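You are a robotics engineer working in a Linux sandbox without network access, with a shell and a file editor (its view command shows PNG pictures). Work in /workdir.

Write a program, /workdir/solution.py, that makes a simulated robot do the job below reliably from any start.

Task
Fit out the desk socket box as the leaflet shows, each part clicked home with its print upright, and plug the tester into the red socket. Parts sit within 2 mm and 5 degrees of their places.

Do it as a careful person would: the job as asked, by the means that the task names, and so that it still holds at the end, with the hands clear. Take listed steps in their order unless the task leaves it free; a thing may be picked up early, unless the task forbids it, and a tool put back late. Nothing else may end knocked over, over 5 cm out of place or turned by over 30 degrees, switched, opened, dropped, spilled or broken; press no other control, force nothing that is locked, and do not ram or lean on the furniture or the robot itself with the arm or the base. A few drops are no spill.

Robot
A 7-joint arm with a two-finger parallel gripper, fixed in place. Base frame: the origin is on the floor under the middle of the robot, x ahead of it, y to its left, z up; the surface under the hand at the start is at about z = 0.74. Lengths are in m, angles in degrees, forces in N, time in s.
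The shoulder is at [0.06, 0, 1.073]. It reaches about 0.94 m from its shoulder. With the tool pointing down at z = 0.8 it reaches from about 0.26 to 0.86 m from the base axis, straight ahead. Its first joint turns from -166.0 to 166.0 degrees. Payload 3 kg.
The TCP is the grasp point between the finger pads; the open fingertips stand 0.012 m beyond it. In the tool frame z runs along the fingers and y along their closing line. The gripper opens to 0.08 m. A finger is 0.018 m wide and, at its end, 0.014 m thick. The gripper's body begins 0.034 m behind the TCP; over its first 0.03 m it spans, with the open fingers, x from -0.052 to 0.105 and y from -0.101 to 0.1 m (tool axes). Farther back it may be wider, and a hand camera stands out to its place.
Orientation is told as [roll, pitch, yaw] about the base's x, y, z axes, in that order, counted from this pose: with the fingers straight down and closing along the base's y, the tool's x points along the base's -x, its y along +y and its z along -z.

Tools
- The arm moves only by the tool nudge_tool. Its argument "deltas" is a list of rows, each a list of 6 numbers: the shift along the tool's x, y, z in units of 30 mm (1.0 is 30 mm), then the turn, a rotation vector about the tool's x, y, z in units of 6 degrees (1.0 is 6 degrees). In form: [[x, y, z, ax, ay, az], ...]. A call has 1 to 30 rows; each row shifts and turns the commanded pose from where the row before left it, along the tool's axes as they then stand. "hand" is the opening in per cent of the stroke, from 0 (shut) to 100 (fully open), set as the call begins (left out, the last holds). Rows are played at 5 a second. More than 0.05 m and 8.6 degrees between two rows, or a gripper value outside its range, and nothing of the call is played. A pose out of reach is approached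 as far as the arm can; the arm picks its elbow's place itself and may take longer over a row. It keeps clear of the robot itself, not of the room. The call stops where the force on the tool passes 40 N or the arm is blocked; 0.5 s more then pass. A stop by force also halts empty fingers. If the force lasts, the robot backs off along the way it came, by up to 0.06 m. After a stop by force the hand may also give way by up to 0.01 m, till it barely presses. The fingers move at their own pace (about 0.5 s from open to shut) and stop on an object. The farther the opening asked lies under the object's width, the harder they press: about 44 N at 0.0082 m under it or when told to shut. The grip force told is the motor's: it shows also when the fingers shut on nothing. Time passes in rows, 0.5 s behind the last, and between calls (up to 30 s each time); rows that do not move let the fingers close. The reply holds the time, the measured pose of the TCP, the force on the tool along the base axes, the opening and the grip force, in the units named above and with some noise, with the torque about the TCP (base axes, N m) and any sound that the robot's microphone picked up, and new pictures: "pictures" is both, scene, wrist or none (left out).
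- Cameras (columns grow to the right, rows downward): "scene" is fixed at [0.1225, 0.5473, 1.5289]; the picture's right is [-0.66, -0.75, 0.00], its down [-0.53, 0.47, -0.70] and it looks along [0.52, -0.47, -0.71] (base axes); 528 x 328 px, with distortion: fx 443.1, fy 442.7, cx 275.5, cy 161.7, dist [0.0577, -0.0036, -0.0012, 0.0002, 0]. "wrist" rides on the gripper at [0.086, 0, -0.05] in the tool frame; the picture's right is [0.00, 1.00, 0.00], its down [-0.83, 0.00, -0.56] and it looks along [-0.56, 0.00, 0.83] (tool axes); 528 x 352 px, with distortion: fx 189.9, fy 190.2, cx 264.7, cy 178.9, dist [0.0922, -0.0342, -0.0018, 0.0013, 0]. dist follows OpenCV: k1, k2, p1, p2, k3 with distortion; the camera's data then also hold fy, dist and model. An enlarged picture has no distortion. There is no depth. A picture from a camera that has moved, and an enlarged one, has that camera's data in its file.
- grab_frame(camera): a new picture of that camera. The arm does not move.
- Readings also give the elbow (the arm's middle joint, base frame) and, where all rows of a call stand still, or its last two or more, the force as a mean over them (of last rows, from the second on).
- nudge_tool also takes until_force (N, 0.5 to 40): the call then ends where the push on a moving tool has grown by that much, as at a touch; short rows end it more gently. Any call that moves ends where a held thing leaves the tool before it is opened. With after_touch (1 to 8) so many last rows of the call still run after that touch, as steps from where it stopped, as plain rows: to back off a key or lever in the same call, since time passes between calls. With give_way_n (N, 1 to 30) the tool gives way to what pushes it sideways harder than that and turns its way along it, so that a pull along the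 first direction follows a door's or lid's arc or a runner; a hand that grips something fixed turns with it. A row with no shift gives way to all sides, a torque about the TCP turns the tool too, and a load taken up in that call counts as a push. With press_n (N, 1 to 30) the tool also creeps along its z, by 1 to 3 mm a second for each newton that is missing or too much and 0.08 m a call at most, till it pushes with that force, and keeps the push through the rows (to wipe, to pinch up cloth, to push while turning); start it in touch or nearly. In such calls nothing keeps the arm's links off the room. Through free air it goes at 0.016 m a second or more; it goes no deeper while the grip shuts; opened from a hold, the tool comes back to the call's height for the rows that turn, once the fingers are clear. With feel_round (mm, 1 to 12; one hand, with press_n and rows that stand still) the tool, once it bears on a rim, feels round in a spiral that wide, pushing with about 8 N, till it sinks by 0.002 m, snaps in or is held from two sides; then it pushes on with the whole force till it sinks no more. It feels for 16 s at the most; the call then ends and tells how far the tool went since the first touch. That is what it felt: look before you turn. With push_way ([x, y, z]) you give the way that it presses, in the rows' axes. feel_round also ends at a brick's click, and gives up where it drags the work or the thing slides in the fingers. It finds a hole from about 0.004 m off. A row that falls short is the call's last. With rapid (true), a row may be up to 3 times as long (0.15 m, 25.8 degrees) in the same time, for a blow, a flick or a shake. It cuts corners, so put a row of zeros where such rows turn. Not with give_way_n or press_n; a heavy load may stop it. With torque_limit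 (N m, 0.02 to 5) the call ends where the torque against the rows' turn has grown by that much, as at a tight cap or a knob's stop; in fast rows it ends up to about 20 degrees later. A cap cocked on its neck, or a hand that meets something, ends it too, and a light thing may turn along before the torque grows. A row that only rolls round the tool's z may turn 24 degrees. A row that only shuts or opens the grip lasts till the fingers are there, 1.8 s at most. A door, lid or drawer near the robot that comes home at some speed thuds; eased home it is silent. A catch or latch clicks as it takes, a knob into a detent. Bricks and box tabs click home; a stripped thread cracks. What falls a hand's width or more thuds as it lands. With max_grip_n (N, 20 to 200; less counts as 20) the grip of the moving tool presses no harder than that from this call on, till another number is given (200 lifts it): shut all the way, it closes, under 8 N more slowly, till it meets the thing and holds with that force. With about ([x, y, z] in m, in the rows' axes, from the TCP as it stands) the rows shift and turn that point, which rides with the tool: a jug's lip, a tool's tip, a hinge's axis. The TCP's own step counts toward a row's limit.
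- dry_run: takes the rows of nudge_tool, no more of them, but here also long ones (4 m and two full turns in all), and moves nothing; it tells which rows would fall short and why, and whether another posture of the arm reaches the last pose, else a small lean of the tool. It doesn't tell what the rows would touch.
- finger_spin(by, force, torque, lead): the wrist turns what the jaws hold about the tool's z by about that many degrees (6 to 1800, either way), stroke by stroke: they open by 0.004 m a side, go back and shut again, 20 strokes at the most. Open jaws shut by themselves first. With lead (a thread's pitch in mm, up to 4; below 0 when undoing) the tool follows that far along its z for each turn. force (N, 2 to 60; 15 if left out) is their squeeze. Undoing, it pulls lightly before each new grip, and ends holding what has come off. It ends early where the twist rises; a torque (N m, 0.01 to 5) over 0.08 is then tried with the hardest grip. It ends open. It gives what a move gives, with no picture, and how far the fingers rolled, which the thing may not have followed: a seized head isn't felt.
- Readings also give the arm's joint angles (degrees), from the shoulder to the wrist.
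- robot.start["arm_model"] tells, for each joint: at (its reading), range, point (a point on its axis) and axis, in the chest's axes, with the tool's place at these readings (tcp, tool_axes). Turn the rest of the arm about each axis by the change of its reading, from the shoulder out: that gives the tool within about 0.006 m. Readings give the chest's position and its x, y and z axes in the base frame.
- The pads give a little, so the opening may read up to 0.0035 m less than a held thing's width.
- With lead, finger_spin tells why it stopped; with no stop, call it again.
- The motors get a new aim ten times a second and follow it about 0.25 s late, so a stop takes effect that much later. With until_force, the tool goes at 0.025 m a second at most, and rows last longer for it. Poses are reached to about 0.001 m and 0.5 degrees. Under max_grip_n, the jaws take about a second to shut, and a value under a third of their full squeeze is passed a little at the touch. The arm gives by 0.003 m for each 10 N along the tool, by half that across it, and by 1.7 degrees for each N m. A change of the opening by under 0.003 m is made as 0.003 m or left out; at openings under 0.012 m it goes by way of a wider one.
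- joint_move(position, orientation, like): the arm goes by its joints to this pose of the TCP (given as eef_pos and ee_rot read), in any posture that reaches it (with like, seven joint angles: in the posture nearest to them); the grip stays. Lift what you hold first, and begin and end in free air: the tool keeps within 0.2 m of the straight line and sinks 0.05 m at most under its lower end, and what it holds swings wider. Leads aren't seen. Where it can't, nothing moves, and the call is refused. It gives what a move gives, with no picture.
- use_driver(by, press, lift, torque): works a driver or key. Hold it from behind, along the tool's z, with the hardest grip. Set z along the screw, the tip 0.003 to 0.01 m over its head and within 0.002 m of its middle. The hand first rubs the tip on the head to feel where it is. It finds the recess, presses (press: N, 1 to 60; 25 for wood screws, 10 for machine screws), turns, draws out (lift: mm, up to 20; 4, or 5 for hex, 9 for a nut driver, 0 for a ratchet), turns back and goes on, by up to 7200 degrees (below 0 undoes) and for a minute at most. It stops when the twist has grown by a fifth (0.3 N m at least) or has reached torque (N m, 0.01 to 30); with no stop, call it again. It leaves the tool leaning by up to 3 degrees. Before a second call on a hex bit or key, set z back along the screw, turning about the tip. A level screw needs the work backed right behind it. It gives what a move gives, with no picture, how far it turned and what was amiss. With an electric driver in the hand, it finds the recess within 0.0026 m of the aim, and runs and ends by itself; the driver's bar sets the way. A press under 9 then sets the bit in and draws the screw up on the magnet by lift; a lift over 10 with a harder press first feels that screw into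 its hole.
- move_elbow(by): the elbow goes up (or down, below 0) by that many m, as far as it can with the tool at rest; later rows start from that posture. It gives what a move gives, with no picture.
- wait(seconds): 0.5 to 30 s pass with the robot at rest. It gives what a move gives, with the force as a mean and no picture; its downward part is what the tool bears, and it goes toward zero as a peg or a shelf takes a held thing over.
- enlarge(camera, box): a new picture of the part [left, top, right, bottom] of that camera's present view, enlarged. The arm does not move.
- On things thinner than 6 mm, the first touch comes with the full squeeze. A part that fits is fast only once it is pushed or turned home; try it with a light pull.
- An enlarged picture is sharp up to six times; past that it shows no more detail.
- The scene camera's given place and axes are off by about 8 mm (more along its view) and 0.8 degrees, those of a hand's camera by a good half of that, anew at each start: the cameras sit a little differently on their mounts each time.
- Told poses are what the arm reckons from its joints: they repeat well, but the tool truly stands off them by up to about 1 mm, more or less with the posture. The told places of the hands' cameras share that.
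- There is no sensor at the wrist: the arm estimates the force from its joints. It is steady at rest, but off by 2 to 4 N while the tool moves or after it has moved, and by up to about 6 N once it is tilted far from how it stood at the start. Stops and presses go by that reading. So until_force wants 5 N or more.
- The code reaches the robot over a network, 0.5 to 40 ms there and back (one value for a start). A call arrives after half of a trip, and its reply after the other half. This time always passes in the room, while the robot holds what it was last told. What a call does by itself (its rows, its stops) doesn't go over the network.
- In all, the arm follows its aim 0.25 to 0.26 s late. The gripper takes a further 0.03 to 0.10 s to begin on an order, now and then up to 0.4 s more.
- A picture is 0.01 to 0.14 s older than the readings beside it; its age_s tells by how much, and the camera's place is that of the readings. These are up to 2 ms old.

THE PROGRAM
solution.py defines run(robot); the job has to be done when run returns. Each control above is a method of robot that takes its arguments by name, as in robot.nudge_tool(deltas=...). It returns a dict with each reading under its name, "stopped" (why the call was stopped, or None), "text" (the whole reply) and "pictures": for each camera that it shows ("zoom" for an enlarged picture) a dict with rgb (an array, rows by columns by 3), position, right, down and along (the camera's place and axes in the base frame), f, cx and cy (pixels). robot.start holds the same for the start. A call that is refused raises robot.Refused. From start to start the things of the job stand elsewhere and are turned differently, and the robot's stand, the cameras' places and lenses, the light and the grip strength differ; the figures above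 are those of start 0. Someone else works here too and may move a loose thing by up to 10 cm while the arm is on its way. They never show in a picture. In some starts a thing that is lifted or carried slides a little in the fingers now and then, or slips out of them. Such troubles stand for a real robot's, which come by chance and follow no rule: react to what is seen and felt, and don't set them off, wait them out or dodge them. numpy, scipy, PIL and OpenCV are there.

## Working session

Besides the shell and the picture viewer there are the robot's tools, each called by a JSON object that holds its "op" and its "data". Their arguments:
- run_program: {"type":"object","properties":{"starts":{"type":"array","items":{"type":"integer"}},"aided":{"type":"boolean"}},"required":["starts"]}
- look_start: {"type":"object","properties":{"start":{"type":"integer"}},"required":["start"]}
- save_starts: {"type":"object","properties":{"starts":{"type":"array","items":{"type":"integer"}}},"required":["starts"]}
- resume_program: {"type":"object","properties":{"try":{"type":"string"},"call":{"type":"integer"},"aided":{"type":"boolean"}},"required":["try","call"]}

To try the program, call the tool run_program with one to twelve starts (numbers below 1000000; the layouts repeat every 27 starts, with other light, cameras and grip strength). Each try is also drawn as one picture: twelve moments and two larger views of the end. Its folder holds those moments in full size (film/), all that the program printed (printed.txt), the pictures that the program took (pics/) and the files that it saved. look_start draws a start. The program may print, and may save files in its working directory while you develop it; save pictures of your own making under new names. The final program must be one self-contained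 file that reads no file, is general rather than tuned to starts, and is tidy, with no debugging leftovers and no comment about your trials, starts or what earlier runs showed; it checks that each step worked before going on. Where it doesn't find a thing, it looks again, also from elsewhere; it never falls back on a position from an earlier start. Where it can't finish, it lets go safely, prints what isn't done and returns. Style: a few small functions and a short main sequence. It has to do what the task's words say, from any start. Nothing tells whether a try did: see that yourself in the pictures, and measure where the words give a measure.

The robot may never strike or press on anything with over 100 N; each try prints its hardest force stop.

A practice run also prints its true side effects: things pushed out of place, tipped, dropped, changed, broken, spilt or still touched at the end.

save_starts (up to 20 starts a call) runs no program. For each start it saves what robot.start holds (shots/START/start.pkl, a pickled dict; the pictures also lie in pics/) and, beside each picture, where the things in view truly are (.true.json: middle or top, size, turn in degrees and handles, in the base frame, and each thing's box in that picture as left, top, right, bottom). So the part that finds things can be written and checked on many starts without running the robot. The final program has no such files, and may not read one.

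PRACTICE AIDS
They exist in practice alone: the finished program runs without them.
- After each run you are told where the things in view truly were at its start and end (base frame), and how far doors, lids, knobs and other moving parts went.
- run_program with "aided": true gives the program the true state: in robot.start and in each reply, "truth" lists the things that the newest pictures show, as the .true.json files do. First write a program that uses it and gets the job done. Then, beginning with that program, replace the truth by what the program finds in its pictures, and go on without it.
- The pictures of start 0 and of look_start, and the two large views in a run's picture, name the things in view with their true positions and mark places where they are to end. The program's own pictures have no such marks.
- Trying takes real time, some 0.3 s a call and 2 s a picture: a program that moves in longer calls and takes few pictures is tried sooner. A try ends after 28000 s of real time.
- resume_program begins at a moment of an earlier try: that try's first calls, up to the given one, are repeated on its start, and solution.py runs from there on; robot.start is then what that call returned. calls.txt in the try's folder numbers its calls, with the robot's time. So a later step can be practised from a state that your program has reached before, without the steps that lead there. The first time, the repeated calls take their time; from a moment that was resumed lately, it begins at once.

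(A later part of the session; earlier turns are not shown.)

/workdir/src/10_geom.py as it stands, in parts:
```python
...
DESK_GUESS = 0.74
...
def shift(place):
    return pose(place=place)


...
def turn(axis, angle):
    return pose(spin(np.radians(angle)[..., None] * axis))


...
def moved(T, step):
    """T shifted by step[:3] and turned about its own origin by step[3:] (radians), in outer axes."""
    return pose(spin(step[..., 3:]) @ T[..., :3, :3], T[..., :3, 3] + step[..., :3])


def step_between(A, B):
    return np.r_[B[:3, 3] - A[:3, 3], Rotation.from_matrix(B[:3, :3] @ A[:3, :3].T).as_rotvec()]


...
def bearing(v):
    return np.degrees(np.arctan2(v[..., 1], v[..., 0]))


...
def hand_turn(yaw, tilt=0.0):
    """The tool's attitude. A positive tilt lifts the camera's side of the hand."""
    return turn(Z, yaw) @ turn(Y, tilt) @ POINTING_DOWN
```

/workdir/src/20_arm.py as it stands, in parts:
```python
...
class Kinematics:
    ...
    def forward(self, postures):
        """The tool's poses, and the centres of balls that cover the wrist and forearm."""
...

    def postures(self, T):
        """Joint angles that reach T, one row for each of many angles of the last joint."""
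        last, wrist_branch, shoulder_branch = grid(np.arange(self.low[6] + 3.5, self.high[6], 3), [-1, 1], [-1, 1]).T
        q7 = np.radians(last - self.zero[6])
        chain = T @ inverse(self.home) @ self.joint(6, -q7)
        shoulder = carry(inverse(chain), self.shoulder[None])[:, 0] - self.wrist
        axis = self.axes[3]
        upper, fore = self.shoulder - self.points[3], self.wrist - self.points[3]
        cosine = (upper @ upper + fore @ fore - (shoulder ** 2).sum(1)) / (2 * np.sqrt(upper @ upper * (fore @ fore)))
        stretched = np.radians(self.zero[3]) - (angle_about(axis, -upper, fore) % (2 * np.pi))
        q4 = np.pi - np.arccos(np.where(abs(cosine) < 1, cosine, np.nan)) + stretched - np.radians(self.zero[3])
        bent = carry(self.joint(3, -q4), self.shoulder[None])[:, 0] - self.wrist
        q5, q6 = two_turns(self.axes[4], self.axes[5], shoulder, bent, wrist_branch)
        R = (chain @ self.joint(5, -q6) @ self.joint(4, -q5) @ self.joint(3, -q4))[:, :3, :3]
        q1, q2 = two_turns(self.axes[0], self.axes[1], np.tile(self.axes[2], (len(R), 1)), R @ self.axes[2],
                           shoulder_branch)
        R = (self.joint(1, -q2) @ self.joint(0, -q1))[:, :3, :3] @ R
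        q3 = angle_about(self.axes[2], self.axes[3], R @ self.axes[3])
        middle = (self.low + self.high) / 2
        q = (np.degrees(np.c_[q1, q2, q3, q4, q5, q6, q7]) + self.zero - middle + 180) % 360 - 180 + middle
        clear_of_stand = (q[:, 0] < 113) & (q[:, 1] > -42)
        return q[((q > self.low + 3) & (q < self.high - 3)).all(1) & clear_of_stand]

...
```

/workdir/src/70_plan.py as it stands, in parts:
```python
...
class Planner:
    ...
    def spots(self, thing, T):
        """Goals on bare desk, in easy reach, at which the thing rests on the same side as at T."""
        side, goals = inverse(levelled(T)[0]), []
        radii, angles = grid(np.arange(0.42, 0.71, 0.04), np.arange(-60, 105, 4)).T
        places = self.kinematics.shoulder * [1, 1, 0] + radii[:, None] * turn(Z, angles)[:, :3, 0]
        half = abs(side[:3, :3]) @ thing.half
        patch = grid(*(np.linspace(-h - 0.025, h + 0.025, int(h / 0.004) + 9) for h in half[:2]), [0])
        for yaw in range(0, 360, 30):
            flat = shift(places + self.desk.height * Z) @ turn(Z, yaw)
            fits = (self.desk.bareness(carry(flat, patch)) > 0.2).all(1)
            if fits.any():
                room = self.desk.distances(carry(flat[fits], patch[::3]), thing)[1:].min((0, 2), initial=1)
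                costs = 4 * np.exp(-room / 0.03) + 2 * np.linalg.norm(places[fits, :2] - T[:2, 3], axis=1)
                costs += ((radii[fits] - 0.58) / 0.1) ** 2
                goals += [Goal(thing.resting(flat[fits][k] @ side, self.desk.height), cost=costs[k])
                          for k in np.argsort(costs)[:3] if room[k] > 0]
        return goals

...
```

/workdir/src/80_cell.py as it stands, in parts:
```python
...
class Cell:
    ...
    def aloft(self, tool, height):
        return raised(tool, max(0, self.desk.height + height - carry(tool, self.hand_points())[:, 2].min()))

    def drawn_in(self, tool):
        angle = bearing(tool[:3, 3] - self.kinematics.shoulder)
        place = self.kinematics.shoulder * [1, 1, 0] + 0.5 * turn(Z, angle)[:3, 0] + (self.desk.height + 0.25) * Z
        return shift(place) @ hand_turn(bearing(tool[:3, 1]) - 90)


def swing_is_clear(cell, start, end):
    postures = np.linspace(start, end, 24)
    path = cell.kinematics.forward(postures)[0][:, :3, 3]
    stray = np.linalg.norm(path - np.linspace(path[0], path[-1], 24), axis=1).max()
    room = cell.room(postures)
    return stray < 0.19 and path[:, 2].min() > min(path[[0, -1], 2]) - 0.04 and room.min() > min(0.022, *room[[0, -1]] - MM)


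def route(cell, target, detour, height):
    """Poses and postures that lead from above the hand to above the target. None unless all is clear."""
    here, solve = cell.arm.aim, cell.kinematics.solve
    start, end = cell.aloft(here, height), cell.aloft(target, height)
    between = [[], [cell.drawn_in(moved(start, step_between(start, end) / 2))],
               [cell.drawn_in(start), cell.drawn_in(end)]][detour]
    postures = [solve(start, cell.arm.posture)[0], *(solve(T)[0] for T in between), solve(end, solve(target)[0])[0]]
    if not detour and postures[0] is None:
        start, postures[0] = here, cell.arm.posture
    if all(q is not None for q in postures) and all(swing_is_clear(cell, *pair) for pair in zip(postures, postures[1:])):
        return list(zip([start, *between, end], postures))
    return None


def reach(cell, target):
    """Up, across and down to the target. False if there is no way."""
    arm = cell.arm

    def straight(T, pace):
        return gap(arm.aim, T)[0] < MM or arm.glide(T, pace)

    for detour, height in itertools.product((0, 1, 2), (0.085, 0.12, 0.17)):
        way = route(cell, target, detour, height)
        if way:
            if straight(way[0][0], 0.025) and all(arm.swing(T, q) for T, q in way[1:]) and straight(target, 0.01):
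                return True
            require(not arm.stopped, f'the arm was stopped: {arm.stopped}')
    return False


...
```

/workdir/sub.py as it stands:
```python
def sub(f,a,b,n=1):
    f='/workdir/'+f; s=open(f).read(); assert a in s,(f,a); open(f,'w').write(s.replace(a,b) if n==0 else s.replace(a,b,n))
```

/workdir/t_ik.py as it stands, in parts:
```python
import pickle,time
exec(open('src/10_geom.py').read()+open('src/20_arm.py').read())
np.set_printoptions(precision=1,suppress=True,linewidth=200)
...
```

```bash
cd /workdir; cat src/85_find.py src/90_job.py
```

```text
# ---------------------------------------------------------------- finding things

POOR, DOUBTFUL, FOUND, SURE = 0.4, 0.5, 0.6, 0.72
NEAR_BOX = ((-0.2, -0.045), (0, -0.045), (0.22, -0.045))
FAR_FROM_BOX = ((0.3, -0.2), (0.3, 0.08), (-0.25, 0.08), (-0.2, -0.2))


def overview(cell, point):
    """A picture of the desk round a point, from high up."""
    angle = bearing(point - cell.kinematics.shoulder)
    yaws, tilts = grid([0, -20, 20], [17, 8, 26, -2, -15]).T
    tools = cell.eye.tool_pose(hand_turn(angle + yaws, tilts), point, 0.52)
    require(reach_any(cell, tools, abs(yaws) / 20 + abs(tilts - 17) / 9), 'a viewpoint is out of reach')
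    return cell.eye.enlarge(cell.eye.size * [0.13, 0], cell.eye.size * [0.87, 0.74])


def look_round(cell, outline, distance, sides):
    """Pictures of these points, with the hand turned and tilted by about the angles of each side."""
    centre = outline.mean(0)
    for yaw, tilt in sides:
        yaws, tilts = grid([0, -15, 15, -30, 30, -50, 50, -70, 70], [0, 10, -10, -20, 25]).T
        attitudes = hand_turn(bearing(centre - cell.kinematics.shoulder) + yaw + yaws, tilt + tilts)
        if reach_any(cell, cell.eye.tool_pose(attitudes, centre, distance), abs(yaws) / 15 + abs(tilts) / 10):
            yield cell.eye.look(outline)


def find_box(cell):
    """Find the box and the leaflet behind it. Gives the picture in which the box was found."""
    box, leaflet = cell.fixed
    for turned in (-7, -35, 20, -20, 5):
        point = cell.kinematics.shoulder * [1, 1, 0] + 0.62 * turn(Z, cell.work_bearing + turned)[:3, 0] + DESK_GUESS * Z
        with setbacks_told():
            view = overview(cell, point)
            cell.eye.balance_on_desk(view)
            rough = search(box, [view], point, 0.35, DESK_GUESS)[1]
            require(rough is not None, 'the box is not in view')
            close = cell.eye.look(box.outline(rough, 0.04))
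            score, T = search(box, [close], rough[:3, 3], 0.02, DESK_GUESS)
            require(score > FOUND, 'the box is not in view')
            box.pose = T
            score, T = leaning_pose(leaflet, box, view)
            require(score > 0.4, 'the leaflet is not in view')
            leaflet.pose = T
            return close
    raise Setback('the box and its leaflet were not found')


def measure_box(cell, first_view):
    """Look at the box from several sides, to learn its pose and how the camera sits on the hand."""
    box, views = cell.things['box'], [first_view]
    outline = box.outline(raised(box.pose, 0.005), 0.015)
    for view in look_round(cell, outline, 0.22, ((0, 25), (-90, 0), (0, -20), (90, 0))):
        views.append(view)
        calibrate(box, views)
    require(len(views) > 2, 'the box cannot be seen from near by')
    calibrate(box, views)
    cell.desk.settle_on(box)


def find_loose(cell, things, views, centre, radius):
    """Give each of the things its pose, if the views show it on the desk. The surest is settled first."""
    for thing in things:
        thing.lose()
    fits = {thing: search(thing, views, centre, radius, cell.desk.height) for thing in things}
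    for thing in sorted(things, key=lambda thing: -fits[thing][0]):
        score, T = fits[thing]
        if score > FOUND and cell.desk.distances(T[None, :3, 3])[1:].min(initial=1) < 4 * MM:
            score, T = search(thing, views, centre, radius, cell.desk.height)
        thing.pose = T if score > FOUND else None
    for view in views:
        cell.desk.note(view)


def survey(cell, places):
    """Look for all that is missing, from above these places round the box. Gives the pictures."""
    views = []
    for point in carry(cell.desk.frame, np.c_[places, np.zeros(len(places))]):
        with setbacks_told():
            views.append(overview(cell, point))
    require(views, 'the desk cannot be looked over')
    find_loose(cell, [thing for thing in cell.loose() if thing.pose is None], views, cell.desk.frame[:3, 3], 0.55)
    cell.desk.find_walls()
    return views


def hunt(cell, thing, place):
    """A thing's pose or None, from three looks round a place. It may lie on top of others, or lean on them."""
    centre, radius = np.r_[place[:2], cell.desk.height + 0.02], 0.12 + thing.half.max()
    views = list(look_round(cell, centre + SIGNS * [radius, radius, 0.02], 0.3, ((0, 10), (100, -10), (-100, -10))))
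    score, T = search(thing, views, centre, radius, cell.desk.height) if views else (0, None)
    if score < SURE and len(views) > 1:
        score, T = better((score, T), tumbled(thing, views, centre, radius))
    return T if score > DOUBTFUL else None


def guesses(cell, thing):
    """Poses for a thing, or None: as it is known, near its last places, anywhere on the desk, on top of the box."""
    yield thing.pose
    for place in thing.trail[:-3:-1]:
        yield hunt(cell, thing, place)
    for places in (NEAR_BOX, FAR_FROM_BOX):
        views = survey(cell, places)
        yield thing.pose
        for T in footprints(thing, views, cell.desk.frame[:3, 3], 0.55, cell.desk.height, 2):
            yield hunt(cell, thing, T[:3, 3])
    for place in carry(cell.desk.frame, np.outer([-0.08, 0.08], X)):
        yield hunt(cell, thing, place)


def recheck(cell, centre):
    """Find anew those loose things round the centre that are no longer where they were."""
    view, gone = cell.eye.look(centre + SIGNS * [0.12, 0.12, 0.01]), []
    for thing in cell.loose():
        T = thing.pose
        if T is not None and np.linalg.norm(T[:3, 3] - centre) < 0.08 + thing.half.max():
            if in_sight(thing, view) and quality(thing, refine(thing, T, [view], FLAT), [view]) < POOR:
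                gone.append(thing)
    find_loose(cell, gone, [view], centre, 0.2)


def faces_shown(cell, thing, poses, cameras):
    """For each camera place, whether it sees the print of the thing in each of these poses."""
    normals, prints = poses[:, :3, 2], carry(poses, (thing.half[2] + MM) * Z[None])[:, 0]
    others = solids_of(cell.things.values(), thing)
    return np.array([((unit(camera - prints) * normals).sum(1) > 0.35) & unhidden(camera, prints, others)
                     for camera in cameras]).reshape(-1, len(poses))


def next_viewpoint(cell, thing, views, unsure):
    """Go where faces are seen that may bear the print, or, if unsure, to a new side. False if none is needed."""
    centre, before = thing.pose[:3, 3], np.reshape([view.camera[:3, 3] for view in views], (-1, 3))
    poses = np.array([thing.pose, *(thing.pose @ Q for Q in thing.lookalikes)])
    unseen = ~faces_shown(cell, thing, poses, before).any(0)
    if not (unsure or unseen[0]):
        return False
    yaws, tilts = grid(np.arange(0, 360, 20), [-28, -14, 0, 15]).T
    tools = cell.eye.tool_pose(hand_turn(yaws, tilts), centre, 0.17 + thing.half.max())
    cameras, others = (tools @ cell.eye.mount)[:, :3, 3], solids_of(cell.things.values(), thing)
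    news = faces_shown(cell, thing, poses, cameras) & unseen
    clear = np.array([unhidden(camera, thing.outline(thing.pose, -2 * MM), others).mean() for camera in cameras])
    repeated = (unit(cameras - centre) @ unit(before - centre).T).max(1, initial=0.7)
    costs = 4 * (1 - clear) + 10 * repeated - 2 * news[:, 0] - 3 * news.sum(1) / max(unseen.sum(), 1) + abs(tilts) / 30
    return reach_any(cell, tools, np.where(news.any(1) | unsure, costs, np.inf))


def inspect(cell, thing):
    """Look at a thing from close by, until it is clear how it lies and which face bears its print."""
    views, score = [], 0
    while len(views) < 5 and next_viewpoint(cell, thing, views, score < SURE and len(views) < 3):
        if not views:
            recheck(cell, thing.pose[:3, 3])
            require(thing.pose is not None, f'the {thing.name} is no longer where it was')
        views.append(cell.eye.look(thing.outline(thing.pose, 0.015)))
        score, T = right_way_round(thing, refine(thing, slide(thing, thing.pose, views, 6 * MM), views, FLAT), views)
        if score < SURE and len(views) > 1:
            score, T = better((score, T), tumbled(thing, views, thing.pose[:3, 3], 0.02))
        thing.pose = T
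    require(score > FOUND, f'the {thing.name} is not where it seemed to be')


def locate(cell, thing):
    """Know the thing's pose, wherever it has got to."""
    for T in guesses(cell, thing):
        if T is not None:
            thing.pose = T
            with setbacks_told():
                return inspect(cell, thing)
            thing.lose()
    raise Setback(f'the {thing.name} is not to be seen')



# ---------------------------------------------------------------- taking and fitting parts

Seat = collections.namedtuple('Seat', 'host place entry')
SEATS = {name: Seat('box', (x, 0, 13), 28) for name, (x, _) in BAYS.items()}
SEATS.update({name: Seat('data', (*hole, 18), 18.2) for name, hole in JACK_HOLES.items()})
SEATS.update(bezel=Seat('box', (0, 0, 26), 14), tester=Seat('red', (0, 0, 39.3), PIN_LENGTH))
STEPS = (('red', 'white', 'data', 'charger', 'switch'), ('yellow', 'blue'), ('bezel',), ('tester',))
HOVER = 12 * MM
PUSHES = ((13 * MM, 30), (24 * MM, 36))


def close_up(cell, thing):
    return cell.eye.look(thing.outline(thing.pose, 0.008))


def measure(thing, view, leeway):
    """The quality and pose of a thing, from a picture of where it should be."""
    start = slide(thing, thing.pose, [view], 3 * MM)
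    return best_of(thing, [refine(thing, thing.pose, [view], leeway, start=start)], [view])


def check_place(cell, thing):
    """Take a thing's exact place, unless it is hidden. A loose thing has to be where it was."""
    view, loose = close_up(cell, thing), thing in cell.loose()
    if in_sight(thing, view):
        leeway = slack([5, 5, 1], [0.3, 0.3, 5]) if loose else slack([2, 2, 1], [0.1, 0.1, 0.3 if thing.long else 1])
        score, T = measure(thing, view, leeway)
        if loose and score < DOUBTFUL:
            thing.lose()
            raise Setback(f'the {thing.name} is not where it was')
        thing.pose = T


def check_hold(cell):
    """Measure how the held thing sits between the fingers. It can slide and turn along the pads only."""
    thing, tool = cell.held, cell.arm.tool
    thing.pose, axes = tool @ inverse(cell.grip), tool[:3, :3]
    views = [close_up(cell, thing)]

    def fitted(angles, play):
        starts = [slide(thing, tool @ turn(Y, angle) @ inverse(cell.grip), views, 8 * MM, axes.T[::2]) for angle in angles]
        leeway = slack([5, 0.5, 5], [0.5, play, 0.5], axes)
        return best_of(thing, [refine(thing, T, views, leeway) for T in starts + [thing.pose]], views)

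    score, T = fitted([0], 1)
    if score < SURE:
        turned = fitted([0, -7, 7, -15, 15, -25, 25], 10)
        score, T = turned if turned[0] > score + 0.1 else (score, T)
    require(score > POOR, f'the {thing.name} is not in the fingers as it was taken')
    require(thing.long or print_match(thing, T @ turn(Z, 180), views) < print_match(thing, T, views) + 0.05,
            f'the {thing.name} is the other way round')
    thing.pose, cell.grip = T, inverse(T) @ tool


def check_home(cell, thing):
    """The part has to be seen where it is believed to be."""
    score, T = measure(thing, close_up(cell, thing), slack([3, 3, 5], [3, 3, 3]))
    require(score > DOUBTFUL and np.less(gap(T, thing.pose), (2.5 * MM, 5)).all(), f'the {thing.name} does not look home')


def over(goal, grip, height):
    """The tool's pose that holds a thing so high above the rim of its goal."""
    return raised(goal.pose, goal.entry + height) @ grip


def take(cell, thing, plan):
    """Shut the fingers on the thing and lift it a little. False if it is fast."""
    arm, tool = cell.arm, skewed(thing.pose, plan.skew) @ plan.grip
    up = way_out(thing, tool)
    arm.grip(plan.opening)
    travel(cell, shift(0.05 * up) @ tool)
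    check_place(cell, thing)
    place = skewed(thing.pose, plan.skew)
    tool = place @ plan.grip
    arm.settle(shift(0.04 * up) @ tool)
    if not arm.sink(0.04, 8, 4 * MM, up):
        require(gap(arm.tool, tool)[0] < 2.5 * MM, f'the fingers met something on the way to the {thing.name}')
        arm.glide(raised(arm.tool, 0.5 * MM))
    arm.grip(0)
    require(abs(arm.width - plan.span + MM) < 4 * MM, f'the fingers missed the {thing.name}')
    cell.held, cell.origin, arm.clicked = thing, place, False
    thing.trail.append(place[:3, 3])
    cell.grip = plan.grip @ shift(carry(inverse(tool), arm.tool[None, :3, 3])[0] * [1, 0, 1])
    came_up = arm.sink(-0.03, 12, 5 * MM)
    require(came_up or arm.tool[2, 3] < tool[2, 3] + 5 * MM, f'the {thing.name} did not come up with the hand')
    return came_up


def let_go(cell, T=None):
    """Take the load off, open the fingers a little and rise. What they held is then expected at T."""
    arm, up = cell.arm, way_out(cell.held, cell.arm.tool)
    arm.glide(arm.tool)
    if cell.held:
        cell.held.pose, cell.held = T, None
    arm.grip(arm.width + 0.01)
    arm.glide(shift(0.04 * up) @ arm.aim, 0.01)


def feel_way_in(arm, rim):
    """Rub the held part in widening circles on the rim that it has met. True once it has slipped in."""
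    touch = arm.tool[2, 3] - rim[2, 3]
    for radius in (1, 1.8, 2.6) if touch < 2 * MM else ():
        arm.wiggle(raised(rim, touch - 4.5 * MM), radius * MM)
        if arm.tool[2, 3] - rim[2, 3] < touch - 2.3 * MM:
            return arm.glide(arm.tool)
    return False


def line_up(cell, goal):
    """Bring the held thing over its goal by eye, and past the rim if there is one. Gives the way left to go."""
    arm = cell.arm
    for _ in range(3):
        travel(cell, over(goal, cell.grip, HOVER))
        check_hold(cell)
        if goal.host in cell.loose():
            check_place(cell, goal.host)
        arm.settle(over(goal, cell.grip, 2.5 * MM))
        if not goal.entry or arm.sink(8.5 * MM, 6) or feel_way_in(arm, over(goal, cell.grip, 0)):
            return arm.tool[2, 3] - (goal.pose @ cell.grip)[2, 3]
    raise Setback(f'the {cell.held.name} does not go into the {goal.host.name}')


def set_down(cell, goal):
    arm = cell.arm
    arm.sink(line_up(cell, goal) + 7 * MM, 5)
    require(abs(arm.tool[2, 3] - (goal.pose @ cell.grip)[2, 3]) < 4.5 * MM, f'the {cell.held.name} finds no footing')
    let_go(cell, goal.pose)


def push_home(cell, home, way):
    """Push the held part this way into its host, and harder unless it clicks. Then let go."""
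    arm = cell.arm
    for overshoot, force in PUSHES:
        arm.sink(way + overshoot, force)
        if arm.clicked:
            break
        arm.glide(arm.tool)
        way = 0
    let_go(cell, home.pose)


def recover(cell):
    """After a setback, get the hand free. What it still holds goes back to where it came from."""
    arm = cell.arm
    for _ in range(3):
        if cell.held:
            arm.grip(0)
            cell.held.pose = arm.tool @ inverse(cell.grip)
            if arm.width < 5 * MM:
                cell.held.lose()
                cell.held = None
        with setbacks_told():
            if cell.held and gap(cell.held.pose, cell.origin)[0] > 5 * MM:
                travel(cell, raised(cell.origin @ cell.grip, 0.025))
                arm.sink(0.04, 5)
            return let_go(cell, cell.origin)
    arm.sink(arm.tool[2, 3] - cell.desk.height, 5)
    let_go(cell)


def prepare(cell, thing, homes):
    """Find the part and plan its next move: aside, onto the block, or into its home."""
    block = cell.things['block']
    if block.pose is None:
        locate(cell, block)
    locate(cell, thing)
    return cell.planner.next_move(thing, homes, block)


def carry_out(cell, thing, plan, home):
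    """Make the planned move. True if that has brought the part home."""
    goal = plan.goal
    if goal.entry and cell.hand_room(over(goal, plan.grip, HOVER)[None])[0] > 3 * MM:
        # Seen from where the hand will bring the part, the small errors of arm and camera cancel.
        travel(cell, over(goal, plan.grip, HOVER))
        check_place(cell, goal.host)
    if not take(cell, thing, plan):
        require(gap(cell.origin, home.pose)[0] < 3 * MM, f'the {thing.name} is stuck')
        push_home(cell, home, 0)
        return True
    if goal.host is not home.host:
        set_down(cell, goal)
        return False
    push_home(cell, home, line_up(cell, goal))
    if not cell.arm.clicked:
        thing.misses += 1
        if thing.long and thing.misses % 2 == 0:
            # The bezel looks alike from both sides, but clicks only face up.
            thing.pose = thing.pose @ turn(X, 180)
        raise Setback(f'the {thing.name} did not click')
    check_home(cell, thing)
    return True


def fit(cell, name):
    """Bring one part from where it lies to its place. False if that has not worked yet."""
    thing, seat = cell.things[name], SEATS[name]
    host, place = cell.things[seat.host], np.array(seat.place) * MM
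    homes = [Goal(shift(place) @ turn(Z, yaw), host, seat.entry * MM) for yaw in (0, 180)[:1 + thing.dark_foot]]
    for _ in range(8):
        tools = []
        try:
            plan = prepare(cell, thing, homes)
            tools = [skewed(thing.pose, plan.skew) @ plan.grip, plan.goal.pose @ plan.grip]
            if carry_out(cell, thing, plan, homes[0]):
                host.fitted.append((thing, place))
                cell.fixed.append(thing)
                return True
        except Setback as setback:
            print(f'Setback: {setback}.')
            recover(cell)
            if not tools:
                break
            cell.planner.failures += tools
    return False


def do_step(cell, names):
    """Fit the parts of one step of the leaflet. One that fails is tried again after the others."""
    for _ in range(4):
        names = [name for name in names if not fit(cell, name)]
    require(not names, 'a step of the leaflet cannot be finished')


def run(robot):
    cell = Cell(robot)
    with setbacks_told():
        measure_box(cell, find_box(cell))
        survey(cell, NEAR_BOX)
        for names in STEPS:
            do_step(cell, names)
    cell.arm.glide(cell.aloft(cell.arm.aim, 0.15), 0.02)
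    undone = [cell.things[name].name for names in STEPS for name in names if cell.things[name] not in cell.fixed]
    print(f'Not fitted: {", ".join(undone)}.' if undone else 'All parts are home, and the tester is plugged in.')
```

```bash
cd /workdir; cat src/exp.py src/x2.py src/x5.py; cat sm.sh tr.sh build.sh; ls runs | tail -30
```

```text
# ======== dev harness
import pickle, sys, time, traceback, os
LOG, OUT, CALLS, TRUTH = [], [], [0], {}
_NAMES = {'white socket module': 'white', 'red socket module': 'red', 'switch module': 'switch', 'charger module': 'charger', 'data module': 'data', 'yellow network jack': 'yellow', 'blue network jack': 'blue', 'socket box bezel': 'bezel', 'socket tester': 'tester'}
CELL = [None]
def say(*a):
    OUT.append(__import__('re').sub(r' +', ' ', f'[{CALLS[0]}] ' + ' '.join(str(x) for x in a)).replace('[ ', '[').replace(' ]', ']'))
def _stack():
    f, names = sys._getframe(2), []
    while f and f.f_code.co_name != 'run':
        if not f.f_code.co_name.startswith(('_', '<')): names.append(f.f_code.co_name)
        f = f.f_back
    return '/'.join(names[::-1])
class _Robot:
    def __init__(self, robot, start):
        self._r, self.start, self.Refused = robot, start, robot.Refused
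    def __getattr__(self, name):
        def _call(**kw):
            CALLS[0] += 1
            try: r = getattr(self._r, name)(**kw)
            except self.Refused as e:
                CALLS[0] -= 1; say('REFUSED', name, np.round(CELL[0].arm.posture), CELL[0].arm.tool[:3, 3].round(3), {k: np.round(v, 3) for k, v in kw.items()}, str(e)[:60]); raise
            for t in r.get('truth') or []:
                TRUTH[_NAMES.get(t['name'], t['name'])] = t
            c = CELL[0]
            if name == 'enlarge':
                p = dict(r['pictures']['zoom']); p['rgb'] = cv2.imencode('.png', p['rgb'])[1]
                LOG.append(dict(call=CALLS[0], tag=_stack().replace('close_up/', ''), pic=p, tool=c.arm.tool, w=c.arm.width, truth=r.get('truth'), corr=c.eye.correction.copy(), balance=c.eye.balance, poses={n: t.pose for n, t in c.things.items()}, held=c.held and c.held.name, grip=c.grip, walls=c.desk.walls, height=c.desk.height, fitted={n: [(_key(p), x) for p, x in t.fitted] for n, t in c.things.items()}))
                say('  pic', len(LOG) - 1, _stack().replace('close_up/', '').split('/')[-3])
            else:
                T = told_pose(r); e = step_between(c.arm.aim, T) if name == 'nudge_tool' else np.zeros(6)
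                say('   ', _stack().replace('do_step/', '').replace('fit/', '').replace('carry_out/', '').replace('prepare/', '').replace('/glide', ''), 't%.0f' % r['time_s'], (T[:3, 3] * 1000).round(1), 'err', (e[:3] * 1000).round(1), np.degrees(e[3:]).round(2), 'F', np.round(r['force'], 1), 'w%.1f/%.0f' % (r['grip_width'] * 1000, r['finger_force']), r.get('heard') or '', (r['stopped'] or '')[:60])
            return r
        return _call
def _err(name, T=None):
    c = CELL[0]; th = __import__('copy').copy(c.things[name])
    if T is not None: th.pose = T
    if th.pose is None: return f'{name}:None'
    if name not in TRUTH: return f'{name}:{(th.pose[:3, 3] * 1000).round(1)}'
    t = TRUTH[name]; mid = carry(th.pose, ((th.corners.min(0) + th.corners.max(0)) / 2)[None])[0]
    return f"{name}: d{((mid - t['centre']) * 1000).round(1)} tilt {np.degrees(np.arccos(np.clip(th.pose[2, 2], -1, 1))):.1f}/{t['tilt']} yaw {bearing(th.pose[:3, 0]):.1f}/{t['yaw']} z {t['centre'][2]}"
def _key(thing): return [n for n, t in CELL[0].things.items() if t is thing][0]
def _wrap(name, after):
    f = globals()[name]
    def _g(*a, **k):
        t = time.process_time(); r = f(*a, **k); say(name, after(r, *a), '(%.1fs)' % (time.process_time() - t)); return r
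    globals()[name] = _g
def _state(label):
    c = CELL[0]
    pickle.dump(dict(call=CALLS[0], poses={n: t.pose for n, t in c.things.items()}, corr=c.eye.correction, balance=c.eye.balance, desk=(c.desk.height, c.desk.frame, c.desk.bare.astype(np.float16), c.desk.walls), fitted={n: [(_key(p), x) for p, x in t.fitted] for n, t in c.things.items()}, fixed=[_key(t) for t in c.fixed], aim=c.arm.aim, posture=c.arm.posture, start=START[0]), open(f'state_{label}.pkl', 'wb'))
START, _Q = [None], [0]
_quality = quality
def quality(*a):
    _Q[0] = _quality(*a); return _Q[0]
_wrap('measure_box', lambda r, c, v: f"{_err('box')} yaw {bearing(c.things['box'].pose[:3, 0]):.2f} corr {(step_between(np.eye(4), c.eye.correction) * 1000).round(1)}")
_wrap('find_loose', lambda r, c, things, *a: ' | '.join(_err(_key(t)) for t in things))
_wrap('inspect', lambda r, c, t: _err(_key(t)) + ' q%.2f' % _quality.__call__(t, t.pose, [VIEW[0]]))
_wrap('measure', lambda r, t, *a: _err(_key(t), r[1]) + ' q%.2f' % r[0] + f' moved {(step_between(t.pose, r[1])[:3] * 1000).round(1)}')
_wrap('hunt', lambda r, c, t, *a: _err(_key(t), r))
_wrap('tumbled', lambda r, t, *a: _err(_key(t), r[1]) + ' q%.2f' % r[0])
_wrap('check_hold', lambda r, c: _err(_key(c.held)) + f' grip {(c.grip[:3, 3] * 1000).round(1)} q{_quality(c.held, c.held.pose, [VIEW[0]]):.2f}')
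VIEW = [None]
_enl = Eye.enlarge
def _enlarge(self, *a):
    VIEW[0] = _enl(self, *a); return VIEW[0]
Eye.enlarge = _enlarge
_next = Planner.next_move
def _next_move(self, thing, *a):
    t = time.process_time(); p = _next(self, thing, *a); A, B = thing.pose @ p.grip, p.goal.pose @ p.grip
    say('plan', thing.name, 'cost %.1f' % p.cost, 'grip', (p.grip[:3, 3] * 1000).round(1), 'span %.0f skew %d' % (p.span * 1000, p.skew), 'tilts %.0f %.0f' % (tilt_of(A), tilt_of(B)), 'goal', p.goal.pose[:3, 3].round(3), '(%.1fs)' % (time.process_time() - t)); return p
Planner.next_move = _next_move
_print = print
def print(*a):
    say('PRINT', *a)
_fit = fit
def fit(cell, name):
    if cell.things[name] in cell.fixed: return True
    _state(name if not os.path.exists(f'state_{name}.pkl') else f'{name}{CALLS[0]}'); say('==== fit', name)
    if name == os.environ.get('X', STOP): raise SystemExit
    return _fit(cell, name)
_Cell, _run = Cell, run
RESUME, STOP = None, None
def Cell(robot):
    c = CELL[0] = _Cell(robot)
    if RESUME:
        s = RESUME
        for n, T in s['poses'].items(): c.things[n].pose = T
        c.eye.correction, c.eye.balance, c.fixed = s['corr'], s['balance'], [c.things[n] for n in s['fixed']]
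        c.desk.height, c.desk.frame, c.desk.bare, c.desk.walls = s['desk'][0], s['desk'][1], s['desk'][2].astype(np.float32), s['desk'][3]
        for n, l in s['fitted'].items(): c.things[n].fitted = [(c.things[p], x) for p, x in l]
        c.arm.read(robot._r.start); c.arm.aim = s['aim']; CALLS[0] = s['call']
        globals().update(find_box=lambda c: None, measure_box=lambda c, v: None)
        real = survey
        def _skip(*a): globals()['survey'] = real
        globals()['survey'] = _skip
    return c
def run(robot):
    global RESUME
    np.set_printoptions(precision=4, suppress=True, linewidth=200)
    if robot.start['time_s'] > 1: RESUME = pickle.load(open('/workdir/resume.pkl', 'rb'))
    START[0] = RESUME['start'] if RESUME else dict(robot.start)
    t0 = time.time()
    try:
        _run(_Robot(robot, START[0]))
    except SystemExit:
        pass
    except Exception:
        say(traceback.format_exc()); _print(traceback.format_exc()[-70:])
    finally:
        say('real %.0f cpu %.0f' % (time.time() - t0, time.process_time()))
        pickle.dump(LOG, open('log.pkl', 'wb')); open('trace.txt', 'w').write('\n'.join(OUT) + '\n')
_line_up, _DROPPED, _RNG = line_up, set(), [None]
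def line_up(cell, goal):
    arm = cell.arm
    _RNG[0] = rng = _RNG[0] or np.random.default_rng(int(abs(START[0]['eef_pos'][0]) * 1e4) + SEED)
    key = (cell.held.name, goal.host and goal.host.name)
    if goal.host and key not in _DROPPED:
        _DROPPED.add(key)
        if rng.random() < (0.3 if goal.host.name == 'wooden block' else 0.7):
            travel(cell, shift([*rng.normal(0, 0.016, 2), 0]) @ over(goal, cell.grip, rng.uniform(0.02, 0.04)))
            say('PRINT DROP', *key); arm.grip(0.08 if arm.width > 0.04 else 0.05); arm.glide(raised(arm.aim, 0.02))
            raise Setback('dropped')
    return _line_up(cell, goal)
SEED = 0
_line_up, _DROPPED = line_up, []
def line_up(cell, goal):
    arm = cell.arm
    if cell.held.long and goal.host and not _DROPPED:
        _DROPPED.append(1)
        travel(cell, shift(goal.pose[:3, :3] @ OFFSET) @ over(goal, cell.grip, 0.035))
        say('PRINT DROP bezel'); arm.grip(0.08); arm.glide(raised(arm.aim, 0.02))
        raise Setback('dropped')
    return _line_up(cell, goal)
OFFSET = [0.01, -0.028, 0]
#!/bin/bash
# sm.sh NNN : setbacks and endings of a batch
for d in /workdir/runs/$1_start*; do echo "--- $(basename $d) picks $(grep -c ' plan ' $d/trace.txt) wiggles $(grep -c 'wiggle' $d/trace.txt) refused $(grep -c REFUSED $d/trace.txt) $(tail -1 $d/trace.txt)"; grep -hE "PRINT|Error|^Setback|[a-z]\.Setback" $d/trace.txt | sed -E 's/PRINT (Setback: )?//; s/; the commanded pose.*//; s/the arm was stopped: (stopped in row [0-9]+: )?//' | cut -c1-90 | head -${2:-12} | grep -v "^\[[0-9]*\] dropped" | sed -E "s/ (socket|module|jack|wooden)//g; s/the //g" | tr "\n" " "; echo; done
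#!/bin/bash
# tr.sh run_startK from to : compact trace between two calls
awk -v a=$2 -v b=$3 '{n=substr($1,2)+0; if(n>=a&&n<=b) print}' /workdir/runs/$1/trace.txt | grep -v "settle\|find_loose (" | sed -E 's/ err \[[^]]*\] \[[^]]*\]//; s/locate\/inspect\/next_viewpoint\/reach_any/view/; s/stopped in row [0-9]+: //; s/ \([0-9.]+s\)$//' | sed "s#move_on/##; s#travel/reach#travel#" | cut -c1-${4:-130}
#!/bin/bash
cd /workdir; cat src/[0-9][0-9]_*.py "$@" > solution.py; python3 -m py_compile solution.py && wc -l solution.py
018_start4
019_start10
019_start11
019_start12
019_start13
019_start3
019_start9
020_start14
020_start15
020_start16
020_start17
020_start18
020_start19
021_start27
021_start28
021_start29
021_start31
021_start32
021_start33
021_start34
021_start35
021_start41
021_start42
021_start44
021_start45
022_start33
023_start29
024_start34
025_start33
025_start34
```

```bash
cd /workdir; python3 - <<'E'
from sub import sub
sub('src/80_cell.py', '''    def drawn_in(self, tool):
        angle = bearing(tool[:3, 3] - self.kinematics.shoulder)
        place = self.kinematics.shoulder * [1, 1, 0] + 0.5 * turn(Z, angle)[:3, 0] + (self.desk.height + 0.25) * Z
        return shift(place) @ hand_turn(bearing(tool[:3, 1]) - 90)
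''', '''    def drawn_in(self, posture):
        """An easy posture high over the desk, with the bearing and the last joint of the given one, or None."""
        angle = bearing(self.kinematics.tool_at(posture)[:3, 3] - self.kinematics.shoulder)
        place = self.kinematics.around(angle, 0.5, self.desk.height + 0.25)
        easy = self.kinematics.solve(shift(place) @ hand_turn(angle))[0]
        return None if easy is None else np.r_[easy[:6], posture[6]]
''')
sub('src/80_cell.py', '''    """Poses and postures that lead from above the hand to above the target. None unless all is clear."""
    here, solve = cell.arm.aim, cell.kinematics.solve
    start, end = cell.aloft(here, height), cell.aloft(target, height)
    between = [[], [cell.drawn_in(moved(start, step_between(start, end) / 2))],
               [cell.drawn_in(start), cell.drawn_in(end)]][detour]
    postures = [solve(start, cell.arm.posture)[0], *(solve(T)[0] for T in between), solve(end, solve(target)[0])[0]]
    if not detour and postures[0] is None:
        start, postures[0] = here, cell.arm.posture
    if all(q is not None for q in postures) and all(swing_is_clear(cell, *pair) for pair in zip(postures, postures[1:])):
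        return list(zip([start, *between, end], postures))
    return None
''', '''    """Poses and postures from above the hand to above the target, or None. A detour draws the arm in on the way."""
    solve = cell.kinematics.solve
    start, end = cell.aloft(cell.arm.aim, height), cell.aloft(target, height)
    first, last = solve(start, cell.arm.posture)[0], solve(end, solve(target)[0])[0]
    if first is None:
        start, first = cell.arm.aim, cell.arm.posture
    if last is None:
        return None
    between = [cell.drawn_in(first + share * (last - first)) for share in detour]
    postures = [first, *between, last]
    if any(q is None for q in between) or not all(swing_is_clear(cell, *leg) for leg in zip(postures, postures[1:])):
        return None
    return list(zip([start, *map(cell.kinematics.tool_at, between), end], postures))
''')
sub('src/80_cell.py', "itertools.product((0, 1, 2), (0.085, 0.12, 0.17))", "itertools.product(([], [0.5], [0, 1]), (0.085, 0.12, 0.17))")
sub('src/20_arm.py', '''    def postures(self, T):''', '''    def tool_at(self, posture):
        return self.forward(posture[None])[0][0]

    def around(self, angle, radius, height):
        """Places at these bearings and distances from the shoulder."""
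        return self.shoulder * [1, 1, 0] + np.asarray(radius)[..., None] * turn(Z, angle)[..., :3, 0] + height * Z

    def postures(self, T):''')
sub('src/70_plan.py', '''        places = self.kinematics.shoulder * [1, 1, 0] + radii[:, None] * turn(Z, angles)[:, :3, 0]
''', '''        places = self.kinematics.around(angles, radii, self.desk.height)
''')
sub('src/70_plan.py', "flat = shift(places + self.desk.height * Z) @ turn(Z, yaw)", "flat = shift(places) @ turn(Z, yaw)")
sub('src/85_find.py', "point = cell.kinematics.shoulder * [1, 1, 0] + 0.62 * turn(Z, cell.work_bearing + turned)[:3, 0] + DESK_GUESS * Z", "point = cell.kinematics.around(cell.work_bearing + turned, 0.62, DESK_GUESS)")
E
./build.sh src/exp.py src/x2.py
```

```text
1827 solution.py
```

```bash
cd /workdir; ./build.sh src/exp.py
```

```text
1814 solution.py
```

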